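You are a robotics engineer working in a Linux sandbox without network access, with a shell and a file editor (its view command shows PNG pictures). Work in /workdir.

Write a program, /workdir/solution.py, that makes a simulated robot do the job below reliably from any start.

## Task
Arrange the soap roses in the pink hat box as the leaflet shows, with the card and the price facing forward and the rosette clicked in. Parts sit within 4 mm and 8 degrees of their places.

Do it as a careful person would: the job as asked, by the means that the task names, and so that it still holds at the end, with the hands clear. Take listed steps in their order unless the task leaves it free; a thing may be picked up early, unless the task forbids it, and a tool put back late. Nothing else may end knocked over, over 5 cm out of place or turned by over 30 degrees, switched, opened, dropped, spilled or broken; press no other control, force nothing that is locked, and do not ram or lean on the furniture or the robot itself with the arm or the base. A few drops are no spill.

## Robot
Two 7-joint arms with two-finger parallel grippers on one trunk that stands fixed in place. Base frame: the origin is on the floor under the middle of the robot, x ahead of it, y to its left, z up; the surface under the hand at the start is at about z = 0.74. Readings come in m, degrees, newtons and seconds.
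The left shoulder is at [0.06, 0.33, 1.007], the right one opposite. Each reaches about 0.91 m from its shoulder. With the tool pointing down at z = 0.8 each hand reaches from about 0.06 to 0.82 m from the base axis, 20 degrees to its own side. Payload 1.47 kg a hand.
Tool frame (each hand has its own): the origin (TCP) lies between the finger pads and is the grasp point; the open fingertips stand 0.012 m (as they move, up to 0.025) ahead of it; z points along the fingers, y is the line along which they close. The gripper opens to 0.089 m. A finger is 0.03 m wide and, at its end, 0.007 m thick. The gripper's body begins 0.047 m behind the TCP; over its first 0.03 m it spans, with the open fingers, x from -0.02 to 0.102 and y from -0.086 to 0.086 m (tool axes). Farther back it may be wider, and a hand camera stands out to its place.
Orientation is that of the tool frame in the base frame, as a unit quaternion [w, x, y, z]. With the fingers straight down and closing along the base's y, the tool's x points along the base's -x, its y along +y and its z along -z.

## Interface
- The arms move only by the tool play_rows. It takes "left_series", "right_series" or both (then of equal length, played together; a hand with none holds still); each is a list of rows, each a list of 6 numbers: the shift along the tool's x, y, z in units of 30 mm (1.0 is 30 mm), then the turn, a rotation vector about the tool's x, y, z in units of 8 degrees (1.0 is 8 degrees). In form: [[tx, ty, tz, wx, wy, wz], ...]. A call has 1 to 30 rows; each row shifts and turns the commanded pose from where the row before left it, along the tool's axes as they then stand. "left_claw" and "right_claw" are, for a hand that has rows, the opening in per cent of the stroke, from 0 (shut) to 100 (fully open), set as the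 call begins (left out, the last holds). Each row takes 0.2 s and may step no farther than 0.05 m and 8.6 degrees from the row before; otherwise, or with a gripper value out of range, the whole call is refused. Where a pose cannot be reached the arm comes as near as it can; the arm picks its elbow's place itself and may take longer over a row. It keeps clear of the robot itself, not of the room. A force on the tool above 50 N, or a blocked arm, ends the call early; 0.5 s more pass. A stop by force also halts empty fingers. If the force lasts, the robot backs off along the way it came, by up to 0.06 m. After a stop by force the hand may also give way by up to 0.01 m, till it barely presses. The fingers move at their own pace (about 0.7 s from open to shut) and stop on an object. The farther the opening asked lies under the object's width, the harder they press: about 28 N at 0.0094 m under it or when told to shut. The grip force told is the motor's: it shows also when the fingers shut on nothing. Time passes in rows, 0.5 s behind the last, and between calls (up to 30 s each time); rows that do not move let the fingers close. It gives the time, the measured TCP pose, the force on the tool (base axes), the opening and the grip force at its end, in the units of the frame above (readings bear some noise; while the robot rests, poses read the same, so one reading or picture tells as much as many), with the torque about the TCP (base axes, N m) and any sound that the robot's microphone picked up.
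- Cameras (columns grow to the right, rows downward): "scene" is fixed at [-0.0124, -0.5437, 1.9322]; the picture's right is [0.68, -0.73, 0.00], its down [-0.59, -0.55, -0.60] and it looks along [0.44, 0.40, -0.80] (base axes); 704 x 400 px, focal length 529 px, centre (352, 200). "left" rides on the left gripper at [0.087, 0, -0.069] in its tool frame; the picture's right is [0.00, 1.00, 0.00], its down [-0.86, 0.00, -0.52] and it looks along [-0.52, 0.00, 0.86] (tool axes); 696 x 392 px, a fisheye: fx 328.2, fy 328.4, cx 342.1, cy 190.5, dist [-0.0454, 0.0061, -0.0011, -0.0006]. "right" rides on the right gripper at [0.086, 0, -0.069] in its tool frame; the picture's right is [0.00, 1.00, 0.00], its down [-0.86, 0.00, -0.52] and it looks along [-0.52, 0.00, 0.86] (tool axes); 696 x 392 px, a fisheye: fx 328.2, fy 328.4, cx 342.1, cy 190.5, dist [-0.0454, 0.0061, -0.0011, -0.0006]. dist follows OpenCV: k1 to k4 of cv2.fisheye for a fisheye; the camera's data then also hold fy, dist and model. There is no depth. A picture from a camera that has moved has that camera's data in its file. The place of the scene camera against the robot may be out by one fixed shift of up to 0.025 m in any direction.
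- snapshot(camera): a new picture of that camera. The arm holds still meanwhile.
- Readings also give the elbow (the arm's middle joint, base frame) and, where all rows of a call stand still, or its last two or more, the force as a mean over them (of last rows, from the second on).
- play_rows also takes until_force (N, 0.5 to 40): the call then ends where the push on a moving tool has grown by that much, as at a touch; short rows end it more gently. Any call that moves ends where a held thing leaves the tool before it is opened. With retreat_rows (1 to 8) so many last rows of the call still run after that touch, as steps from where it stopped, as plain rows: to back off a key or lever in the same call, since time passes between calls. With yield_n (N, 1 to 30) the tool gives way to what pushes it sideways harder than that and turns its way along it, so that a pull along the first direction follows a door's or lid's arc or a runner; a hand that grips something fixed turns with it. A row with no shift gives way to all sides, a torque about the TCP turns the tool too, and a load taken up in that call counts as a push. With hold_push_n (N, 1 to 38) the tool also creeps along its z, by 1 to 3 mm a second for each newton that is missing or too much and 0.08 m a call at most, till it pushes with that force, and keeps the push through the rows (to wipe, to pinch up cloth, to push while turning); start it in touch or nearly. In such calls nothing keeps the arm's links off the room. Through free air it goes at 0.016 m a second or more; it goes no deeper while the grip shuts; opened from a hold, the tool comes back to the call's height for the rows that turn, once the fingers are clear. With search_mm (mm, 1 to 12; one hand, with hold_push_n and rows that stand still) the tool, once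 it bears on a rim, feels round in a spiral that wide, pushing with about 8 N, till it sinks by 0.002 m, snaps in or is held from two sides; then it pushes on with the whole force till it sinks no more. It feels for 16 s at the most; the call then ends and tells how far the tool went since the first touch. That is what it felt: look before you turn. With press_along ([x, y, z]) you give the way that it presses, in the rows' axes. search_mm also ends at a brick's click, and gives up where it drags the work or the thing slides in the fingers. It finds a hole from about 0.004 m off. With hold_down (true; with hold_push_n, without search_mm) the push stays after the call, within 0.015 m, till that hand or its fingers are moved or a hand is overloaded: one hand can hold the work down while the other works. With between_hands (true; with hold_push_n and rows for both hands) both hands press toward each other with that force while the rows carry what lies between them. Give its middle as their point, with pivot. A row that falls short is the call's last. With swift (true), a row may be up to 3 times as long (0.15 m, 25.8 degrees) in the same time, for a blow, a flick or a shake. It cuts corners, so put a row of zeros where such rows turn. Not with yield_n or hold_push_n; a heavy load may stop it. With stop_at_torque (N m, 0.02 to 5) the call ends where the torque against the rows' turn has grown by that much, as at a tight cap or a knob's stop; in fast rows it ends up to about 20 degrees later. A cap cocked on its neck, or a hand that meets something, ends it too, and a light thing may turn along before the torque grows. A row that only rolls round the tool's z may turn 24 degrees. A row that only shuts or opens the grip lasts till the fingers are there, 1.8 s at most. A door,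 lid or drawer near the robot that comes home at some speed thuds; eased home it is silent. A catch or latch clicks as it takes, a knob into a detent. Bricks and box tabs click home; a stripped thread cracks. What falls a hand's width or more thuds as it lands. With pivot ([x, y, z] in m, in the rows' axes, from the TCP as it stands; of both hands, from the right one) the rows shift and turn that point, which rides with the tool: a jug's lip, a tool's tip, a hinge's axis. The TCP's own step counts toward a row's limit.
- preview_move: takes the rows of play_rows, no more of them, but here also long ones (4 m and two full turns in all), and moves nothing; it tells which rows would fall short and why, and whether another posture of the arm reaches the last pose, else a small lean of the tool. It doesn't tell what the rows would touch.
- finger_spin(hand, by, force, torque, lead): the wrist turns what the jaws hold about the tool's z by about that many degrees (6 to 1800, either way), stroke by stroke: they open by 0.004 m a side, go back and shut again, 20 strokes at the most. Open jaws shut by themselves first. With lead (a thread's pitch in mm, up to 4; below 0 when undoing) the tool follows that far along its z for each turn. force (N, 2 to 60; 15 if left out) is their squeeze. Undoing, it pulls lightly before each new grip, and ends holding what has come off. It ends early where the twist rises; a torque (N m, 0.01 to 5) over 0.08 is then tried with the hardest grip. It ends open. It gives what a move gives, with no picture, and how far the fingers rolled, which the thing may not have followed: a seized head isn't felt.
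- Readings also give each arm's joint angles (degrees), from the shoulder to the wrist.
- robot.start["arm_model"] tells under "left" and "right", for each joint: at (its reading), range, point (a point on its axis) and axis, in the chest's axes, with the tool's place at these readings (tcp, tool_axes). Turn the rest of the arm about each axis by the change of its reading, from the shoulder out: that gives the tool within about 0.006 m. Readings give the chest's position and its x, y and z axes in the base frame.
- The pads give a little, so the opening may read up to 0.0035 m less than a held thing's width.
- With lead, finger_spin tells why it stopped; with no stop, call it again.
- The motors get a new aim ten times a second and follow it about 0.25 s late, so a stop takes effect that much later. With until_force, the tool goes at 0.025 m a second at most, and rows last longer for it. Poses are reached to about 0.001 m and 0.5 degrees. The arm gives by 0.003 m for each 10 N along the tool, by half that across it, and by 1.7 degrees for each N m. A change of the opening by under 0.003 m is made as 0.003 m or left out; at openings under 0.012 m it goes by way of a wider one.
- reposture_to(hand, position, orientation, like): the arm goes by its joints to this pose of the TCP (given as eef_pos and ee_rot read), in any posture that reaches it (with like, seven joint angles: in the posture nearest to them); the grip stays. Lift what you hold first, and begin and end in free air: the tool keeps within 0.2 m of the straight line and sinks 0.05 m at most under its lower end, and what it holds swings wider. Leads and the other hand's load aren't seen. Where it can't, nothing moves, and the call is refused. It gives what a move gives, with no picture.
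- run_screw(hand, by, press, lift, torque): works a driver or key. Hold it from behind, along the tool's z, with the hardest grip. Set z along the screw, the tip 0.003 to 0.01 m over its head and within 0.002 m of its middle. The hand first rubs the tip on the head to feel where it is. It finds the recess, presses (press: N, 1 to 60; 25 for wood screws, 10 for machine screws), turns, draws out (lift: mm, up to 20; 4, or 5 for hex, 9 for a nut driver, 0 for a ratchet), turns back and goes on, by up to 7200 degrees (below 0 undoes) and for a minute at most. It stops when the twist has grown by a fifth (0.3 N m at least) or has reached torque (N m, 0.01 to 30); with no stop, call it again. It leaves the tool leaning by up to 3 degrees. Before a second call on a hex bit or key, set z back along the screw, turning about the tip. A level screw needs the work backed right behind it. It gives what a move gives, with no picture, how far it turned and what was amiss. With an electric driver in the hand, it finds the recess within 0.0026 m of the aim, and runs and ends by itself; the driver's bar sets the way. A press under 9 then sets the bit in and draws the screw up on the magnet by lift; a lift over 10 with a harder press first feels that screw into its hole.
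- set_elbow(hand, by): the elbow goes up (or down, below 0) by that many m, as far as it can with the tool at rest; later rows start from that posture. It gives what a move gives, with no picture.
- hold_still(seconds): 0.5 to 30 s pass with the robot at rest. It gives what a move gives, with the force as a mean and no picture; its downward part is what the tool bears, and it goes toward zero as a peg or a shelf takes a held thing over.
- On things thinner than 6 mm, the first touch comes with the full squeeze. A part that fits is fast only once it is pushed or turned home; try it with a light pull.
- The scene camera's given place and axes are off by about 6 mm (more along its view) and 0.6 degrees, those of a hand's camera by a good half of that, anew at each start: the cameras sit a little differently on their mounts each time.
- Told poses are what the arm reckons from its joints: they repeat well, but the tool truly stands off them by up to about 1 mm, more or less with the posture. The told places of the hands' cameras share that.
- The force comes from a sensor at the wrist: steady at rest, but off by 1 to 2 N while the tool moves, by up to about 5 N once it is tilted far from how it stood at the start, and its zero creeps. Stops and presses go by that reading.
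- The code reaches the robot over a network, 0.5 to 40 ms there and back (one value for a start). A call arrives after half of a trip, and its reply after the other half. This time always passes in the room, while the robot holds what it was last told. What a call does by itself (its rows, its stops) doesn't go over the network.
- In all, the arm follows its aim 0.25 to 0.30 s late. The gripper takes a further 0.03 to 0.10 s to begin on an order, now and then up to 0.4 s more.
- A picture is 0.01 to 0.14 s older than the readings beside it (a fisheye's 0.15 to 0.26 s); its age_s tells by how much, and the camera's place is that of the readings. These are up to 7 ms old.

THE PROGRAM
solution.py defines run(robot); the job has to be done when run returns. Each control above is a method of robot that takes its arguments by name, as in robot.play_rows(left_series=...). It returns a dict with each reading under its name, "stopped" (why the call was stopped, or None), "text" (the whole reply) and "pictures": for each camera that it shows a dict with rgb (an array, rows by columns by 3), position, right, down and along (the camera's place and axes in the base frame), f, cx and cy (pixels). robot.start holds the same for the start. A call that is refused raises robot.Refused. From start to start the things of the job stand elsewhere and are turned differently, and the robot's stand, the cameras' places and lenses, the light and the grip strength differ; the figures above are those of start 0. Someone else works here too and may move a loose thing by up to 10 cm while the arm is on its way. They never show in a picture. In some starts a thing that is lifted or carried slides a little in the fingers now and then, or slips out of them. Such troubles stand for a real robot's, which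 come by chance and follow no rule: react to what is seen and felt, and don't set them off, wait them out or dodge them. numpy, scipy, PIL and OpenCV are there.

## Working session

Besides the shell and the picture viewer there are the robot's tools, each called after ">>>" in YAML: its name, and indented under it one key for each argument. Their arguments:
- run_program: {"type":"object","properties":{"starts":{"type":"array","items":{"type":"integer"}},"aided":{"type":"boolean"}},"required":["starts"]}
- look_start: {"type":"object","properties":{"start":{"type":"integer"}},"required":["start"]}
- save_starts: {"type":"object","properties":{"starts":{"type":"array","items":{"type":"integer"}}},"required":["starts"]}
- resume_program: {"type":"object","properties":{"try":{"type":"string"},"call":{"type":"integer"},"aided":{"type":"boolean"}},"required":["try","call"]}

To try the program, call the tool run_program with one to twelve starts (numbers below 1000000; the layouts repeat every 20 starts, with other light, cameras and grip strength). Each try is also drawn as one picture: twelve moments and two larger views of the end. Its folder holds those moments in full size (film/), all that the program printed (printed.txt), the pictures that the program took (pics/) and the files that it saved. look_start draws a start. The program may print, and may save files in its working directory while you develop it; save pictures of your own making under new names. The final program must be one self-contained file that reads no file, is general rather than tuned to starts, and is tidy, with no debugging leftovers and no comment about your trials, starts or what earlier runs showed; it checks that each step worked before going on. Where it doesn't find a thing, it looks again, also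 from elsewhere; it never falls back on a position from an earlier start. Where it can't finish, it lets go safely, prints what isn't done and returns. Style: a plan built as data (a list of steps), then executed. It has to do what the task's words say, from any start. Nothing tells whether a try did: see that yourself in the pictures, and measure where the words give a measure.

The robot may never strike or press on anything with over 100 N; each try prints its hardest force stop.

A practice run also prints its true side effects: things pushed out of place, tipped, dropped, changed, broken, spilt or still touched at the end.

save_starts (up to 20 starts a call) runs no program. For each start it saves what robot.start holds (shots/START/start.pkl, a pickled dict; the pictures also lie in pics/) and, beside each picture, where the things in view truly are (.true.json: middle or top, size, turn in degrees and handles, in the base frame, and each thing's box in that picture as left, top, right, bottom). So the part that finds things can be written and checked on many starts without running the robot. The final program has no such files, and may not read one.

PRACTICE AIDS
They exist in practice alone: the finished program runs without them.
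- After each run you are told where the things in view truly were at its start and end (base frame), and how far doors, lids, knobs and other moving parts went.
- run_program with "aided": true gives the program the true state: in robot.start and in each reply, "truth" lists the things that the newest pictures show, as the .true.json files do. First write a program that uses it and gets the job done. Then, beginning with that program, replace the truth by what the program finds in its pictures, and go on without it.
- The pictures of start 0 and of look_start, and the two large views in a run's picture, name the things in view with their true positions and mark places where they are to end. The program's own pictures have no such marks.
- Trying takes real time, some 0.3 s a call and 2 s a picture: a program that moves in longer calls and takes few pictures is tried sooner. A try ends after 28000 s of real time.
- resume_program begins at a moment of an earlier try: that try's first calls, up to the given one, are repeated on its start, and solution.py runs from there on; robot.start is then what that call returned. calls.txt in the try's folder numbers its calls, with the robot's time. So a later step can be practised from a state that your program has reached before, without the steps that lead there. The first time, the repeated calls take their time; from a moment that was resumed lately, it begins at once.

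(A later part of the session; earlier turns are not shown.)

```bash
cd /workdir && ls && wc -l src/* dev/*
```

```text
a.txt
b.txt
ba.py
cal.pkl
dbg1.py
dbg2.py
dbg3.py
dbg4.py
dev
dv.py
ed.py
fake.py
lg.sh
mk.py
mont.py
pics
runs
shots
solution.py
src
start0
t1.py
tools.py
v
x005.pkl
   164 src/10_geo.py
    33 src/15_const.py
   111 src/17_things.py
   125 src/20_pic.py
    96 src/25_fit.py
   169 src/30_find.py
    72 src/32_loose.py
    48 src/40_scene.py
   289 src/50_arm.py
    90 src/60_grips.py
   374 src/70_job.py
    42 src/90_plan.py
    76 dev/base.py
     8 dev/e1.py
    17 dev/e2.py
    12 dev/e3.py
    46 dev/e4.py
    30 dev/e5.py
    26 dev/e6.py
    30 dev/e7.py
    27 dev/e8.py
    16 dev/e9.py
    42 dev/f1.py
    74 dev/hooks.py
    59 dev/kin.py
  2076 total
```

```bash
cd /workdir && cat src/10_geo.py src/15_const.py src/17_things.py src/20_pic.py
```

```text
import itertools
from contextlib import contextmanager, suppress
from dataclasses import dataclass, replace
from functools import cache, cached_property

import cv2
import numpy as np
from scipy import ndimage
from scipy.optimize import least_squares
from scipy.spatial.distance import cdist
from scipy.spatial.transform import Rotation

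X, Y, Z = np.eye(3)


# ---------------------------------------------------------------- geometry

def norm(v):
    return np.linalg.norm(v, axis=-1)


def unit(v):
    v = np.asarray(v, float)
    return v / (norm(v)[..., None] + 1e-12)


def heading(degrees):
    a = np.radians(degrees)
    return np.stack([np.cos(a), np.sin(a), np.zeros_like(a)], -1)


def azimuth(v):
    return np.degrees(np.arctan2(v[..., 1], v[..., 0]))


def wrap(degrees, period=360):
    return (degrees + period / 2) % period - period / 2


def angle(a, b):
    return np.degrees(np.arccos(np.clip((unit(a) * unit(b)).sum(-1), -1, 1)))


def turn(axis, degrees):
    return Rotation.from_rotvec(unit(axis) * np.radians(degrees)).as_matrix()


def axes(z, x):
    """The rotation with this z axis whose x axis is nearest to the given one."""
    z = unit(z)
    x = unit(x - z * (z @ x))
    return np.column_stack([x, np.cross(z, x), z])


def frame(p=(0, 0, 0), R=np.eye(3)):
    T = np.eye(4)
    T[:3, :3], T[:3, 3] = R, p
    return T


def inverse(T):
    return frame(-T[:3, :3].T @ T[:3, 3], T[:3, :3].T)


def carry(T, points):
    """Points given in the frame T (or in each of many frames), in the outer frame."""
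    points = np.asarray(points, float)
    if T.ndim == 2:
        return points @ T[:3, :3].T + T[:3, 3]
    return points @ np.swapaxes(T[:, :3, :3], 1, 2) + T[:, None, :3, 3]


def shifted(T, by):
    T = T.copy()
    T[..., :3, 3] += by
    return T


def nudged(T, x):
    """T shifted by x[:3] and turned by the rotation vector x[3:], both in its own axes."""
    return T @ frame(x[:3], Rotation.from_rotvec(x[3:6]).as_matrix())


def apart(A, B):
    """The angle in degrees between two frames, or between each of many."""
    return np.degrees(np.arccos(np.clip(((A[..., :3, :3] * B[..., :3, :3]).sum((-1, -2)) - 1) / 2, -1, 1)))


def spins(count):
    return np.array([frame(R=turn(Z, 360 * k / count)) for k in range(count)])


def ring(radius, count, z=0.0, first=0.0):
    return radius * heading(first + np.arange(count) * 360 / count) + z * Z


def grid(*ranges):
    return np.array(list(itertools.product(*ranges)), float)


class Kinematics:
    """Forward and inverse kinematics of one arm, for many poses at once."""

    def __init__(self, model, chest):
        self.at = np.radians(model['at'])
        self.low, self.high = np.radians(model['range']).T + np.radians([[8], [-8]])
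        self.low[3] = np.radians(24)
        self.points = np.array(model['point']) + chest
        self.axes = unit(model['axis'])
        self.cross = np.array([np.cross(np.eye(3), a) for a in self.axes])
        tool_axes = Rotation.from_matrix(np.array(model['tool_axes']).T).as_matrix()
        self.tool = frame(np.array(model['tcp']) + chest, tool_axes)
        self.shoulder = self.points[0]

    def forward(self, q):
        """The tool's poses, the joints' axes and a point on each of them."""
        n = len(q)
        T = np.tile(np.eye(4), (n, 1, 1))
        R, t = T[:, :3, :3], T[:, :3, 3]
        directions, points = np.empty((n, 7, 3)), np.empty((n, 7, 3))
        for j, K in enumerate(self.cross):
            directions[:, j], points[:, j] = R @ self.axes[j], R @ self.points[j] + t
            a = (q[:, j] - self.at[j])[:, None, None]
            R = R @ (np.eye(3) + np.sin(a) * K + (1 - np.cos(a)) * (K @ K))
            t = points[:, j] - R @ self.points[j]
        T[:, :3, :3], T[:, :3, 3] = R, t
        return T @ self.tool, directions, points

    def follow(self, poses, q, swing=None, steps=20):
        """Joint angles for the poses, reached from q, and which of them are reached."""
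        for step in range(steps):
            T, directions, points = self.forward(q)
            spin = Rotation.from_matrix(poses[:, :3, :3] @ np.swapaxes(T[:, :3, :3], 1, 2))
            error = np.c_[poses[:, :3, 3] - T[:, :3, 3], 0.25 * spin.as_rotvec()]
            J = np.concatenate([np.cross(directions, T[:, None, :3, 3] - points), 0.25 * directions], 2)
            pull = np.zeros_like(q)
            if swing is not None and step < steps - 10:
                pull[:, 2] = 0.5 * (swing - q[:, 2])
            ease = np.where((q <= self.low) | (q >= self.high), 0.05, 1.0) * [1, 1, 0.5, 1, 1, 1, 1]
            Jw = J * ease[:, :, None]
            rest = error - np.einsum('nji,nj->ni', J, pull)
            move = Jw @ np.linalg.solve(np.swapaxes(J, 1, 2) @ Jw + 2e-5 * np.eye(6), rest[:, :, None])
            move = move[:, :, 0] + pull
            move /= np.maximum(1, np.abs(move).max(1, keepdims=True) / 0.4)
            q = np.clip(q + move, self.low, self.high)
        return q, norm(error) < 0.001

    def solve(self, poses):
        """Joint angles for the poses, with the elbow as high as may be, and which are reached."""
        poses = np.asarray(poses).reshape(-1, 4, 4)
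        best, done = np.zeros((len(poses), 7)), np.zeros(len(poses), bool)
        wrist = poses[:, :3, 3] - 0.25 * poses[:, :3, 2] - self.shoulder
        for swing in np.radians([0, 35, -35]):
            todo = np.flatnonzero(~done & (norm(wrist) < 0.76))
            if not len(todo):
                break
            q = np.tile(np.radians([0.0, 10, 0, 95, 0, 85, 0]), (len(todo), 1))
            q[:, 0] = -np.sign(self.shoulder[1]) * np.radians(azimuth(wrist[todo]))
            T, directions, _ = self.forward(q)
            E = np.swapaxes(T[:, :3, :3], 1, 2) @ poses[todo, :3, :3]
            twist = np.arctan2(E[:, 1, 0] - E[:, 0, 1], E[:, 0, 0] + E[:, 1, 1])
            q[:, 6] = twist * np.sign((directions[:, 6] * T[:, :3, 2]).sum(1))
            best[todo], done[todo] = self.follow(poses[todo], q, swing, 32)
        return best, done
# ---------------------------------------------------------------- the things' measures (m)

TABLE, RACKS = 0.74, 0.034

# The box's frame: origin in the middle of the foam's top, x to the box's front, z up.
FOAM = TABLE + 0.070
BOX_RADIUS, RIM = 0.0985, 0.012
OUTER_HOLES = ring(0.0775, 10)
KEY_TOP = 0.010
SOCKET = np.array([0.1048, -0.0397, 0.006])
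POCKET = np.array([0.1000, 0.0467, 0.006])

# The riser's frame: origin in the middle of its top, x to one of its holes.
RISER_RADIUS, RISER_HEIGHT, TUBE = 0.0515, 0.028, 0.030
INNER_HOLES = ring(0.036, 5)

STROKE = 0.089
CAMERA = frame([0.0865, 0, -0.069], axes([-0.517, 0, 0.856], Y))


def reach(width):
    """How far the fingertips stand ahead of the TCP at this opening."""
    return np.sqrt(0.055 ** 2 - (width / 2 - 0.009) ** 2) - 0.030


def finger_blocks(width):
    """Both fingers as blocks in the tool frame, each given by its ranges in x, y and z."""
    pad, tip = width / 2, reach(width)
    one = [[(-0.016, 0.016), (pad, pad + 0.007), (tip - 0.012, tip)],
           [(-0.016, 0.016), (pad, pad + 0.013), (tip - 0.043, tip - 0.012)],
           [(-0.011, 0.011), (pad, pad + 0.027), (tip - 0.058, tip - 0.040)],
           [(-0.009, 0.009), (0.01, max(pad + 0.045, 0.07)), (-0.062, tip - 0.055)]]
    return one + [[x, (-y[1], -y[0]), z] for x, y, z in one]
# ---------------------------------------------------------------- the things' shapes
# A loose thing's z axis points to the end that goes into its place, its x axis out of its face.

def lathe(*profile):
    """The corners of a convex body round the z axis, from its radii and their heights."""
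    return np.concatenate([ring(radius, 12, z) for radius, z in profile])


@dataclass
class Coat:
    """Convex bodies of one colour. Pixels of the hiding colours tell nothing about them."""
    colour: str
    bodies: list
    weight: float = 1.0
    hiding: tuple = ()


@dataclass
class Solid:
    """A block with these half sizes; with two of them, a cylinder's radius and half height."""
    pose: np.ndarray
    half: tuple

    def distance(self, points):
        p = np.abs((points - self.pose[:3, 3]) @ self.pose[:3, :3])
        if len(self.half) == 2:
            p = np.stack([np.hypot(p[..., 0], p[..., 1]), p[..., 2]], -1)
        p = p - self.half
        return norm(np.maximum(p, 0)) + np.minimum(p.max(-1), 0)

    def balls(self, pose):
        """Spheres that fill it, in the frame in which its thing has this pose."""
        half = np.r_[self.half[0], self.half][-3:]
        radius = max(half.min(), 0.005)
        filling = balls(radius, *[np.linspace(-1, 1, int(np.ceil(h / radius))) * max(h - radius, 0) for h in half])
        return carry_balls(pose @ self.pose, filling)


def rod(radius, low, high):
    return Solid(frame((low + high) / 2 * Z), (radius, (high - low) / 2))


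def block(*ranges):
    return Solid(frame(np.mean(ranges, 1)), tuple(np.ptp(ranges, axis=1) / 2))


def balls(radius, *ranges):
    """Spheres on a grid, each a row of x, y, z and radius."""
    return grid(*ranges, [radius])


def carry_balls(T, spheres):
    return np.c_[carry(T, spheres[:, :3]), spheres[:, 3]]


STEM = [lathe((0.0026, 0.0), (0.0026, 0.0395), (0.0012, 0.041)), lathe((0.0026, 0.002), (0.0075, -0.008))]
HEAD = [lathe((0.008, -0.008), (0.0165, -0.014), (0.0195, -0.023), (0.0185, -0.034), (0.013, -0.040))]
POST = [grid([-0.0027, 0.014], [-0.0045, 0.0045], [-0.005, 0.005]), lathe((0.003, 0.005), (0.003, 0.0205), (0.0014, 0.0225))]
SATIN = [lathe((0.016, 0.0125), (0.0246, 0.019), (0.0246, 0.0255), (0.013, 0.032))[:, ::-1] - 0.0055 * Z]
CARD = [grid([-0.001, 0.001], [-0.028, 0.028], [-0.019, 0.019])]
STICK = [lathe((0.002, 0.019), (0.002, 0.093))]
PRICE = [grid([-0.0008, 0.0008], [-0.021, 0.021], [-0.014, 0.028])]
TAB = [grid([-0.0008, 0.0008], [-0.015, 0.015], [0.028, 0.058])]

SOLIDS = {
    'box': [rod(BOX_RADIUS + 0.002, TABLE - FOAM, RIM), block((0.095, 0.114), (-0.05, -0.03), (-0.022, 0.006)),
            block((0.088, 0.106), (0.027, 0.066), (-0.022, 0.006))],
    'riser': [rod(RISER_RADIUS, -RISER_HEIGHT, 0), rod(0.008, 0, TUBE)],
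    'rose': [rod(0.02, -0.039, -0.008), rod(0.003, -0.008, 0.041)],
    'rosette': [Solid(frame([0.023, 0, -0.0055], axes(X, Z)), (0.024, 0.008)), block((-0.003, 0.015), (-0.005, 0.005), (-0.005, 0.022))],
    'price': [block((-0.001, 0.001), (-0.021, 0.021), (-0.014, 0.058))],
    'card': [block((-0.001, 0.001), (-0.028, 0.028), (-0.019, 0.019)), rod(0.002, 0.019, 0.093)],
}


@dataclass(eq=False)
class Thing:
    kind: str
    pose: np.ndarray
    colour: str = ''
    score: float = 0.0
    place: object = None
    failures: int = 0
    held: str = ''

    @property
    def at(self):
        return self.pose[:3, 3]

    @property
    def upright(self):
        return self.kind == 'riser' or self.pose[2, 2] < -0.8

    @property
    def name(self):
        return f'{self.colour} {self.kind}'.strip()

    @property
    def solids(self):
        return [Solid(self.pose @ solid.pose, solid.half) for solid in SOLIDS[self.kind]]

    @property
    def coats(self):
        if self.kind == 'rose' and (self.held == 'stem' or self.upright and not self.held):
            return [Coat(self.colour, HEAD)]
        if self.kind == 'rose':
            return [Coat('stem', STEM, 1.0, (self.colour,)), Coat(self.colour, HEAD, 0.25, ('stem',))]
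        if self.kind == 'rosette':
            bodies = [body * [1, 0.7 if self.held else 1, 1] for body in POST + SATIN]
            return [Coat('satin' if self.held else 'post', bodies[:2]), Coat('satin', bodies, 0.6)]
        return [Coat('paper', CARD if self.kind == 'card' else PRICE + TAB if self.held else PRICE)]
# ---------------------------------------------------------------- pictures

def ramp(x, low, high):
    """0 at low, 1 at high, straight in between."""
    return np.clip((x - low) / (high - low), 0, 1)


def band(x, low, high, soft):
    return ramp(x, low - soft, low + soft) * ramp(x, high + soft, high - soft)


# Each takes a pixel's brightness, red and blue (logarithms, the wood's being 0) and gives 0 to 1.
COLOURS = {
    'wood': lambda l, r, b: band(r + 0.5 * b + 0.08 * l, -0.06, 0.15, 0.02) * band(b, -0.3, 0.15, 0.02) * ramp(l, -1.7, -1.4),
    'green': lambda l, r, b: ramp(-r - 0.5 * np.maximum(b, 0), 0.12, 0.42) * ramp(b, 0.3, 0.2),
    'stem': lambda l, r, b: ramp(-r, 0.12, 0.42) * ramp(-b, 0.01, 0.11),
    'foam': lambda l, r, b: ramp(-r, 0.3, 0.45) * band(b, -0.1, 0.2, 0.04),
    'cream': lambda l, r, b: ramp(0.4 * b - r - 0.11 * l, 0.1, 0.16) * band(r, -0.33, 0.04, 0.03) * band(b, -0.1, 0.4, 0.04),
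    'pink': lambda l, r, b: ramp(b, 0.2, 0.45) * ramp(r, 0.1, 0.3) * ramp(r - b, 0.45, 0.2),
    'red': lambda l, r, b: ramp(r, 0.35, 0.7) * ramp(r - b, 0.2, 0.45) * ramp(b, 0.0, 0.15),
    'satin': lambda l, r, b: ramp(b, 0.15, 0.4) * ramp(r + b, 0.35, 0.75),
    'paper': lambda l, r, b: ramp(b, 0.08, 0.2) * ramp(r - b, 0.5, 0.3) * ramp(l, -1.3, -1.0),
    'dark': lambda l, r, b: ramp(l, -0.95, -1.25) * ramp(r + 0.11 * l, 0, -0.06),
    'box': lambda l, r, b: band(r, -0.07, 0.3, 0.05) * band(b, 0.2, 0.48, 0.05),
}


class Camera:
    """What is learnt about a hand's camera: how it sits on its mount and how it shows the wood."""

    def __init__(self):
        self.offset = np.eye(4)
        self.wood = None


class Picture:
    """A fisheye picture with its place, and maps of how well each pixel fits the job's colours."""

    def __init__(self, data, camera, opening):
        self.rgb, self.camera, self.opening = data['rgb'], camera, opening
        self.maps = {}
        told = np.column_stack([data['right'], data['down'], data['along']])
        self.told = frame(data['position'], Rotation.from_matrix(told).as_matrix())
        self.focal, self.centre = np.array([data['f'], data['fy']]), np.array([data['cx'], data['cy']])
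        self.lens = np.r_[data['dist'][::-1], 1]
        self.size = np.array(self.rgb.shape[1::-1])

    @property
    def pose(self):
        return self.told @ self.camera.offset

    @property
    def eye(self):
        return self.pose[:3, 3]

    def project(self, points, pose=None):
        pose = self.pose if pose is None else pose
        v = (points - pose[:3, 3]) @ pose[:3, :3]
        r = np.hypot(v[..., 0], v[..., 1]) + 1e-12
        theta = np.minimum(np.arctan2(r, v[..., 2]), 1.6)
        return v[..., :2] * (theta * np.polyval(self.lens, theta ** 2) / r)[..., None] * self.focal + self.centre

    def rays(self, pixels):
        xy = (np.asarray(pixels, float) - self.centre) / self.focal
        r = theta = norm(xy) + 1e-12
        for _ in range(6):
            theta = r / np.polyval(self.lens, np.minimum(theta, 1.6) ** 2)
        v = np.concatenate([xy * (np.sin(theta) / r)[..., None], np.cos(theta)[..., None]], -1)
        return v @ self.pose[:3, :3].T

    def on_level(self, pixels, z):
        rays = self.rays(pixels)
        return self.eye + rays * ((z - self.eye[2]) / np.minimum(rays[..., 2], -1e-3))[..., None]

    def read(self, image, points):
        """The image's values where the points show; 0 outside of it."""
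        pixels = self.project(points).astype(np.float32).reshape(-1, 2)
        count = len(pixels)
        if not count:
            return np.zeros(points.shape[:-1] + image.shape[2:])
        pixels = np.resize(pixels, (-(-count // 500), 500, 2))
        values = cv2.remap(image, pixels, None, cv2.INTER_LINEAR)
        return values.reshape(-1, *image.shape[2:])[:count].reshape(*points.shape[:-1], *image.shape[2:])

    @cached_property
    def raw_tones(self):
        """Per pixel the logarithms of brightness, red over green and blue over green."""
        r, g, b = np.log(cv2.GaussianBlur(self.rgb.astype(np.float32), (0, 0), 0.8) + 6).transpose(2, 0, 1)
        return np.dstack([np.maximum(np.maximum(r, g), b), r - g, b - g])

    @cached_property
    def tones(self):
        return self.raw_tones - self.camera.wood

    @cached_property
    def seen(self):
        """1 where the pixel shows the room, 0 at the own fingers and the picture's edges."""
        seen = np.zeros(self.rgb.shape[:2], np.float32)
        cv2.circle(seen, tuple(self.centre.astype(int).tolist()), 325, 1.0, -1)
        seen[:3], seen[-32:] = 0, 0
        for block in finger_blocks(self.opening):
            corners = self.project(grid(*block), CAMERA @ self.camera.offset)
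            cv2.fillConvexPoly(seen, cv2.convexHull(corners.astype(np.int32)), 0.0)
        return cv2.erode(seen, np.ones((11, 11)))

    @cached_property
    def bare(self):
        """1 where nothing but wood shows."""
        return cv2.GaussianBlur(self.map('wood'), (0, 0), 1.2)

    def map(self, colour):
        if colour not in self.maps:
            self.maps[colour] = (COLOURS[colour](*self.tones.transpose(2, 0, 1)) * self.seen).astype(np.float32)
        return self.maps[colour]


def learn_wood(camera, pictures):
    """Takes the commonest colour on the table as the camera's reference."""
    table = grid(np.arange(0.25, 0.75, 0.01), np.arange(-0.45, 0.55, 0.01), [TABLE])
    tones = np.concatenate([p.read(p.raw_tones, table) for p in pictures])
    tones = tones[tones[:, 0] > np.log(60)]
    wood = np.median(tones, 0)
    for _ in range(4):
        wood = np.median(tones[norm(tones[:, 1:] - wood[1:]) < 0.12], 0)
    camera.wood = wood.astype(np.float32)
```

```bash
cd /workdir && cat src/25_fit.py src/30_find.py src/32_loose.py src/40_scene.py
```

```text
# ---------------------------------------------------------------- fitting shapes to pictures

class Patch:
    """The part of a picture around a point, as a pinhole camera aimed at that point would show it."""

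    def __init__(self, picture, centre, half, coats, step):
        self.picture, self.step, self.middle = picture, step, round(half / step)
        self.depth = norm(centre - picture.eye)
        view = frame(picture.eye, axes(centre - picture.eye, picture.pose[:3, 0]))
        self.view = inverse(view)
        self.points = carry(view, level_grid(self.depth * Z, half, step).swapaxes(0, 1))
        self.shown = [self.shade(coat.colour) for coat in coats]
        self.other = [(1 - shown) * (1 - np.max([self.shade(c) for c in ('dark', *coat.hiding)], 0)) * self.read(picture.seen)
                      for coat, shown in zip(coats, self.shown)]
        self.gain = [shown - other for shown, other in zip(self.shown, self.other)]

    def read(self, image):
        return self.picture.read(image, self.points)

    def shade(self, colour):
        if colour != 'post':
            return self.read(self.picture.map(colour))
        satin, depth = self.shade('satin'), self.read(self.picture.tones)[..., 1:].sum(-1)
        usual = np.percentile(depth[satin > 0.9], 60) if (satin > 0.9).any() else 0
        pale = satin * ramp(depth, 0.93 * usual, 0.8 * usual).astype(np.float32)
        return cv2.morphologyEx(pale, cv2.MORPH_OPEN, disc(0.0015 / self.step))

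    def project(self, poses, points):
        v = carry(self.view @ poses, points)
        return v[..., :2] / np.maximum(v[..., 2:], 0.01) * self.depth / self.step + self.middle

    def cover(self, image, poses, bodies):
        """For each pose the image's sum (mm^2) over what the bodies cover."""
        corners = [self.project(poses, body) for body in bodies]
        every = np.concatenate(corners, 1)
        low = np.clip(every.min(1) - 1, 0, len(image) - 1).astype(int)
        high = np.clip(every.max(1) + 2, low + 1, len(image)).astype(int)
        corners = [np.round((c - low[:, None]) * 16).astype(np.int32) for c in corners]
        sums = np.zeros(len(poses))
        for k, ((left, top), (right, bottom)) in enumerate(zip(low, high)):
            mask = np.zeros((bottom - top, right - left), np.uint8)
            for c in corners:
                cv2.fillConvexPoly(mask, cv2.convexHull(c[k]), 1, shift=4)
            sums[k] = cv2.mean(image[top:bottom, left:right], mask)[0] * cv2.countNonZero(mask)
        return sums * (1000 * self.step) ** 2


def search(score, count, rounds, size=40):
    """The point near the origin with the highest score, by random trials that narrow down."""
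    random = np.random.default_rng(0)
    weights = np.log(size // 4 + 0.5) - np.log(np.arange(1, size // 4 + 1))
    weights /= weights.sum()
    mean, covariance = np.zeros(count), np.eye(count)
    for _ in range(rounds):
        steps = random.standard_normal((size // 2, count)) @ np.linalg.cholesky(covariance).T
        steps = np.r_[steps, -steps]
        best = steps[np.argsort(-score(mean + steps))[:len(weights)]]
        mean = mean + weights @ best
        covariance = 0.5 * covariance + 0.5 * (best.T * weights) @ best + 1e-8 * np.eye(count)
    return mean


def nudges(x):
    T = np.tile(np.eye(4), (len(x), 1, 1))
    T[:, :3, :3], T[:, :3, 3] = Rotation.from_rotvec(x[:, 3:]).as_matrix(), x[:, :3]
    return T


class Sight:
    """A shape and the parts of some pictures where it is expected."""

    def __init__(self, coats, pictures, pose, margin=0.02, step=0.0005):
        self.coats = coats
        corners = np.concatenate([body for coat in coats for body in coat.bodies])
        middle = (corners.min(0) + corners.max(0)) / 2
        half = norm(corners - middle).max() + margin
        self.patches = [Patch(picture, carry(pose, middle), half, coats, step) for picture in pictures]

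    def sums(self, layer, poses):
        return np.array([[patch.cover(image, poses, coat.bodies) for coat, image in zip(self.coats, getattr(patch, layer))]
                         for patch in self.patches])

    def score(self, poses):
        return np.array([coat.weight for coat in self.coats]) @ self.sums('gain', poses).sum(0)

    def fit(self, pose, slack, about=None, rounds=22):
        """The best pose near the given one; slack tells how far it may be off along and about the axes of a frame."""
        about = pose if about is None else about
        free, inner = np.diag(slack)[np.flatnonzero(slack)], inverse(about) @ pose
        x = search(lambda x: self.score(about @ nudges(x @ free) @ inner) - 2 * (x ** 2).sum(1), len(free), rounds)
        return nudged(about, x @ free) @ inner

    def match(self, pose):
        """For each picture and coat, the share of its area in sight that has the right colour."""
        shown, other = self.sums('shown', pose[None])[..., 0], self.sums('other', pose[None])[..., 0]
        return (shown + 2) / (shown + other + 4)
# ---------------------------------------------------------------- finding things

def level_grid(centre, half, step):
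    offsets = np.arange(-round(half / step), round(half / step) + 1) * step
    return centre + offsets[:, None, None] * X + offsets[None, :, None] * Y


def table_grid(z, step):
    x, y = np.arange(0.17, 0.95, step), np.arange(-0.62, 0.62, step)
    return x[:, None, None] * X + y[None, :, None] * Y + z * Z


def disc(radius, hollow=-1.0):
    """A round mask; its measures are in cells."""
    n = int(np.ceil(radius))
    r = np.hypot(*np.mgrid[-n:n + 1, -n:n + 1])
    return ((r <= radius) & (r > hollow)).astype(np.uint8)


def spread(image, mask):
    return cv2.filter2D(image.astype(np.float32), -1, mask / mask.sum())


def peaks(score, least, gap):
    """The cells where the score is highest within so many cells, best first."""
    cells = np.argwhere((score >= cv2.dilate(score, disc(gap))) & (score > least))
    kept = []
    for cell in sorted(cells.tolist(), key=lambda c: -score[c[0], c[1]]):
        if all(np.hypot(cell[0] - k[0], cell[1] - k[1]) > gap for k in kept):
            kept.append(tuple(cell))
    return kept


def vote(pictures, colour, points):
    """How well the points have this colour in the pictures that show them, near and steep views first."""
    total, weights = 0.0, 1e-3
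    for picture in pictures:
        sight = picture.eye - points
        weight = (np.maximum(sight[..., 2], 0) * 0.3 / (sight ** 2).sum(-1)) ** 2
        total = total + weight * picture.read(picture.map(colour), points)
        weights = weights + weight * picture.read(picture.seen, points)
    return total / weights


def find_holes(picture, centre, half):
    """The pixels of the middles of the holes in the foam on the level of centre."""
    step = 0.0005
    points = level_grid(centre, half, step)
    light = picture.read(picture.tones, points)[..., 0].copy()
    green = picture.read(picture.map('green'), points)
    around = cv2.morphologyEx(light, cv2.MORPH_CLOSE, disc(0.007 / step))
    around = np.minimum(around, spread(light * green, disc(16, 12)) / (spread(green, disc(16, 12)) + 1e-3) + 0.08)
    count, labels, stats, middles = cv2.connectedComponentsWithStats((light < around - 0.24).astype(np.uint8))
    rim = spread(green, disc(0.0062 / step, 0.0045 / step))
    found = []
    for (_, _, w, h, area), (j, i) in zip(stats[1:], middles[1:]):
        if 130 < area < 360 and area > 0.62 * w * h and max(w, h) < 1.35 * min(w, h) and rim[round(i), round(j)] > 0.8:
            found.append(points[0, 0] + step * (i * X + j * Y))
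    return picture.project(np.reshape(found, (-1, 3)))


def pair_holes(picture, pixels, holes, within):
    """Which of the holes show at which of the pixels."""
    if not len(pixels):
        return np.zeros(0, int), pixels
    gaps = norm(np.cross(picture.rays(pixels)[None], (holes - picture.eye)[:, None]))
    near = gaps.min(1) < within
    return np.flatnonzero(near), pixels[gaps.argmin(1)[near]]


def ring_of_holes(spots, holes, pose, within):
    """The level pose near the given one that lays most of the holes on the spots, turned as little as may be."""
    radius, pitch = norm(holes[0]), 360 / len(holes)
    best, most = None, 0
    for a, b in itertools.permutations(spots[:24], 2):
        half = norm(b - a) / 2
        if 0.25 * radius < half < 0.97 * radius:
            centre = (a + b) / 2 + np.cross(Z, unit(b - a)) * np.sqrt(radius ** 2 - half ** 2)
            swing = wrap(azimuth(a - centre) - azimuth(pose[:3, 0]), pitch)
            trial = frame(centre, turn(Z, azimuth(pose[:3, 0]) + swing))
            hits = ramp(norm(carry(trial, holes)[:, None] - spots[None]).min(1), 0.006, 0.002).sum()
            if hits > most and norm(centre - pose[:3, 3]) < within:
                best, most = trial, hits
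    return best, most


def fit_holes(sightings, holes, pose, slack):
    """Refines a pose by the holes' pixels in each picture; slack tells how far it may give in each way."""
    pairs = []
    for within in (0.008, 0.003):
        pairs = [(p, *pair_holes(p, pixels, carry(pose, holes), within)) for p, pixels in sightings]

        def misfit(x):
            placed = carry(nudged(pose, x * slack), holes)
            return np.concatenate([(p.project(placed[k]) - pixels).ravel() for p, k, pixels in pairs] + [0.4 * x])

        pose = nudged(pose, least_squares(misfit, np.zeros(6), loss='soft_l1').x * slack)
    return pose, sum(len(k) for _, k, _ in pairs)


def fit_ring(pictures, holes, pose, slack, within=0.03):
    """The pose of a ring of holes near the given pose and the number of sightings that bear it out."""
    sightings = [(p, find_holes(p, pose[:3, 3], norm(holes[0]) + within + 0.01)) for p in pictures]
    trials = [ring_of_holes(p.on_level(pixels, pose[2, 3]), holes, pose, within) for p, pixels in sightings]
    best, most = max(trials, key=lambda trial: trial[1])
    return fit_holes(sightings, holes, best, slack) if most > 2.5 else (pose, 0)


def nearest_views(pictures, point, count):
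    shown = [p for p in pictures if p.read(p.seen, point + ring(0.02, 6)).mean() > 0.8]
    return sorted(shown, key=lambda p: norm(p.eye - point))[:count]


def box_front(pictures, box):
    """Of the ten ways to lay the ring of holes, the one with the price's pocket and the socket in place."""
    pocket = POCKET + grid([-0.003, 0.003], [-0.01, 0, 0.01, 0.016], [0])
    scores, trials = [], [box @ frame(R=turn(Z, 36 * k)) for k in range(10)]
    for trial in trials:
        socket = carry(trial, SOCKET + np.r_[[0 * Z], ring(0.0065, 6)])
        dips = [np.median(light[1:]) - light[0] for p in pictures if p.read(p.seen, socket).min() > 0.9
                for light in [p.read(p.tones, socket)[:, 0]]]
        scores.append(vote(pictures, 'box', carry(trial, pocket)).mean() + np.mean(np.clip(dips or [0], 0, 0.7)))
    return trials[int(np.argmax(scores))]


def find_box(pictures):
    points = table_grid(FOAM, 0.006)
    foam = vote(pictures, 'foam', points)
    score = spread(foam, disc(15, 10)) - spread(foam, disc(22, 18))
    for cell in peaks(score, 0.2, 15)[:3]:
        views = nearest_views(pictures, points[cell], 4)
        if views:
            box, count = fit_ring(views, OUTER_HOLES, frame(points[cell]), [0.02, 0.02, 0.001, 0, 0, 0.3], 0.04)
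            if count >= 6:
                return box_front(views, box)
    return None


def find_riser(pictures, box):
    points = table_grid(TABLE + RISER_HEIGHT + 0.004, 0.004)
    foam = vote(pictures, 'foam', points)
    score = spread(foam, disc(12, 4)) - spread(foam, disc(18, 15))
    score[norm((points - box[:3, 3])[..., :2]) < BOX_RADIUS + 0.03] = 0
    for cell in peaks(score, 0.3, 12)[:3]:
        views = nearest_views(pictures, points[cell], 4)
        if views:
            riser, count = fit_ring(views, INNER_HOLES, frame(points[cell]), [0.02, 0.02, 0.01, 0.05, 0.05, 0.3])
            if count >= 4:
                return riser
    return None


def calibrate(camera, pictures, box):
    """Learns how a camera sits on its mount from the box's holes; gives the misfit that is left, in pixels."""
    sightings = [(p, find_holes(p, box[:3, 3], 0.1)) for p in pictures]
    slack = np.r_[0.02, 0.02, 0.001, 0, 0, 0.2, [0.004] * 3, [0.007] * 3]
    x = np.zeros(12)
    for within in (0.015, 0.004):
        holes = carry(nudged(box, x * slack), OUTER_HOLES)
        pairs = [(p, *pair_holes(p, pixels, holes, within)) for p, pixels in sightings]

        def misfit(x):
            placed, offset = carry(nudged(box, x * slack), OUTER_HOLES), nudged(np.eye(4), (x * slack)[6:])
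            return np.concatenate([(p.project(placed[k], p.told @ offset) - pixels).ravel()
                                   for p, k, pixels in pairs] + [x])

        x = least_squares(misfit, x, loss='soft_l1').x
        camera.offset = nudged(np.eye(4), (x * slack)[6:])
    return np.std(misfit(x)[:-12]) if sum(len(k) >= 5 for _, k, _ in pairs) >= 4 else np.inf
def emptiness(pictures, points):
    """0 to 1: how surely some picture shows the bare table through the points."""
    best = np.zeros(points.shape[:-1], np.float32)
    for picture in pictures:
        sight = points - picture.eye
        behind = picture.eye + sight * ((TABLE - picture.eye[2]) / np.minimum(sight[..., 2:], -1e-3))
        on_table = (behind[..., 0] > 0.2) & (behind[..., 0] < 0.98) & (np.abs(behind[..., 1] + 0.1) < 0.69)
        best = np.maximum(best, picture.read(picture.bare, points) * on_table)
    return best


def blobs(pictures, colour, z, radius):
    """The middles of round patches of this colour at this height, with their scores."""
    step = 0.004
    points = table_grid(z, step)
    shade = vote(pictures, colour, points)
    score = spread(shade, disc(0.7 * radius / step)) - 0.8 * spread(shade, disc(1.6 * radius / step, 1.25 * radius / step))
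    return [(points[cell], score[cell]) for cell in peaks(score, 0.3, 1.2 * radius / step)]


def stem_from(pictures, head):
    """The pose of the lying rose with this head that shows most stem, and how much."""
    trials = grid(np.arange(0, 360, 4.0), [-0.003, 0, 0.003], [0, 1, 2])
    along, kind = heading(trials[:, 0]), trials[:, 2].astype(int)
    across = np.cross(Z, along)
    along = unit(along - np.array([0, 0, 0.25])[kind, None] * Z)
    middle = head + 0.024 * along + trials[:, 1:2] * across + np.array([-0.003, 0.005, -0.003])[kind, None] * Z
    stem = middle[:, None] + np.r_[-0.004, -0.002, 0, 0.002:0.037:0.006][:, None] * along[:, None]
    shade = [vote(pictures, 'stem', stem + side * across[:, None]).mean(1) for side in (0, 0.008, -0.008)]
    score = shade[0] - np.maximum(shade[1], shade[2])
    return frame(middle[score.argmax()], axes(along[score.argmax()], Z)), score.max()


def find_roses(pictures, colour):
    found = []
    for head, score in blobs(pictures, colour, TABLE + 0.022, 0.019):
        pose, stem = stem_from(pictures, head)
        found.append(Thing('rose', pose, colour, (score + min(stem, 0.6) / 0.6) / 2 * emptiness(pictures, head + ring(0.035, 12)).mean()))
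    for head, score in blobs(pictures, colour, TABLE + 0.075, 0.019):
        inside, beside, under = [emptiness(pictures, head + ring(r, 12, z)).mean() for r, z in ((0.01, 0), (0.03, 0), (0.014, -0.036))]
        found.append(Thing('rose', frame(head - 0.026 * Z, axes(-Z, X)), colour, (score + 1 - inside) / 2 * beside * under))
    return found


def find_rosette(pictures):
    found = []
    for middle, score in blobs(pictures, 'satin', TABLE + 0.02, 0.023):
        score *= vote(pictures, 'pink', middle + ring(0.012, 12)).mean() * emptiness(pictures, middle + ring(0.04, 12)).mean()
        found.append(Thing('rosette', frame(middle + 0.022 * Z, axes(X, -Z)), score=score))
    return found


def find_sheets(pictures, kind, z, width):
    """The upright sheets of paper with this width and their middle at this height."""
    step = 0.0025
    points, fronts = table_grid(z, step), heading(np.arange(90, 270, 10.0))
    shade, cells = vote(pictures, 'paper', points), level_grid(0, width, step)
    scores = []
    for front in fronts:
        ahead, aside = np.abs(cells @ front), np.abs(cells @ np.cross(Z, front)) / width
        scores.append(spread(shade, (ahead < 0.002) & (aside < 0.45))
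                      - spread(shade, (np.abs(ahead - 0.01) < 0.003) & (aside < 0.45))
                      - spread(shade, (ahead < 0.002) & (np.abs(aside - 0.72) < 0.15)) / 2)
    best, way = np.max(scores, 0), np.argmax(scores, 0)
    found = []
    for cell in peaks(best, 0.25, 0.02 / step):
        pose = frame(points[cell], axes(-Z, fronts[way[cell]]))
        face = grid([0], np.array([-0.35, 0, 0.35]) * width, [-0.008, 0, 0.008])
        beside = np.r_[face + 0.02 * X, face - 0.02 * X, face - 0.035 * Z]
        score = best[cell] * emptiness(pictures, carry(pose, beside)).mean() ** 2
        found.append(Thing(kind, pose, score=score * vote(pictures, 'paper', carry(pose, face)).mean()))
    return found
# ---------------------------------------------------------------- the bench

CELL, WALL, FAR = 0.006, 0.6, 0.08


class Scene:
    """The known things, and the heights of all the rest on the bench."""

    def __init__(self):
        self.things = []
        self.floor = table_grid(TABLE, CELL)
        self.set_heights(np.clip(1.8 * (self.floor[..., 0] - 0.76), 0.13, 0.3))

    def set_heights(self, heights):
        free = np.arange(68) * CELL >= (heights * (self.floor[..., 0] > 0.25))[..., None]
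        self.field = ((ndimage.distance_transform_edt(free) - 0.5) * CELL).astype(np.float32)

    def learn_heights(self, pictures):
        """Carves away what shows bare table; tall things are taken to lean back like the leaflet."""
        solid = emptiness(pictures, self.floor + 0.008 * Z) < 0.7
        for part in [part for thing in self.things for part in thing.solids]:
            solid &= part.distance(self.floor + (part.pose[2, 3] - TABLE) * Z) > 0.014
        solid &= (self.floor[..., 0] > 0.25) & (self.floor[..., 1] < WALL - 0.03)
        solid = ndimage.binary_opening(solid, np.ones((3, 3)))
        labels, count = ndimage.label(solid)
        heights = np.zeros(solid.shape)
        for z in np.arange(0.016, 0.2, 0.008):
            heights[solid] = z
            solid[solid] = emptiness(pictures, self.floor[solid] + z * Z) < 0.7
        heights = ndimage.grey_closing(np.minimum(heights, 0.11), 5)
        for label in np.unique(labels[solid]):
            if (solid & (labels == label)).sum() > 30:
                behind = np.cumsum(np.maximum.accumulate(labels == label, 0), 0) * CELL
                heights = np.maximum(heights, np.minimum(1.8 * behind, 0.3))
                if behind.any(0).sum() * CELL > 0.3:
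                    slope = 1.8 * (behind.max(1, keepdims=True) + CELL)
                    heights = np.where(behind > 0, np.minimum(heights, slope), heights)
        self.set_heights(heights)

    def distance(self, points, ignore=()):
        """How far each point is from everything but the ignored things, as far as that is near."""
        cells = (points - self.floor[0, 0]).T / CELL
        gaps = np.min([ndimage.map_coordinates(self.field, cells, order=1, mode='nearest'),
                       points[:, 2] - TABLE, WALL - points[:, 1]], 0)
        for part in [part for thing in self.things if thing not in ignore for part in thing.solids]:
            near = np.flatnonzero(cdist(points, part.pose[None, :3, 3])[:, 0] < norm(np.array(part.half)) + FAR)
            gaps[near] = np.minimum(gaps[near], part.distance(points[near]))
        return gaps
```

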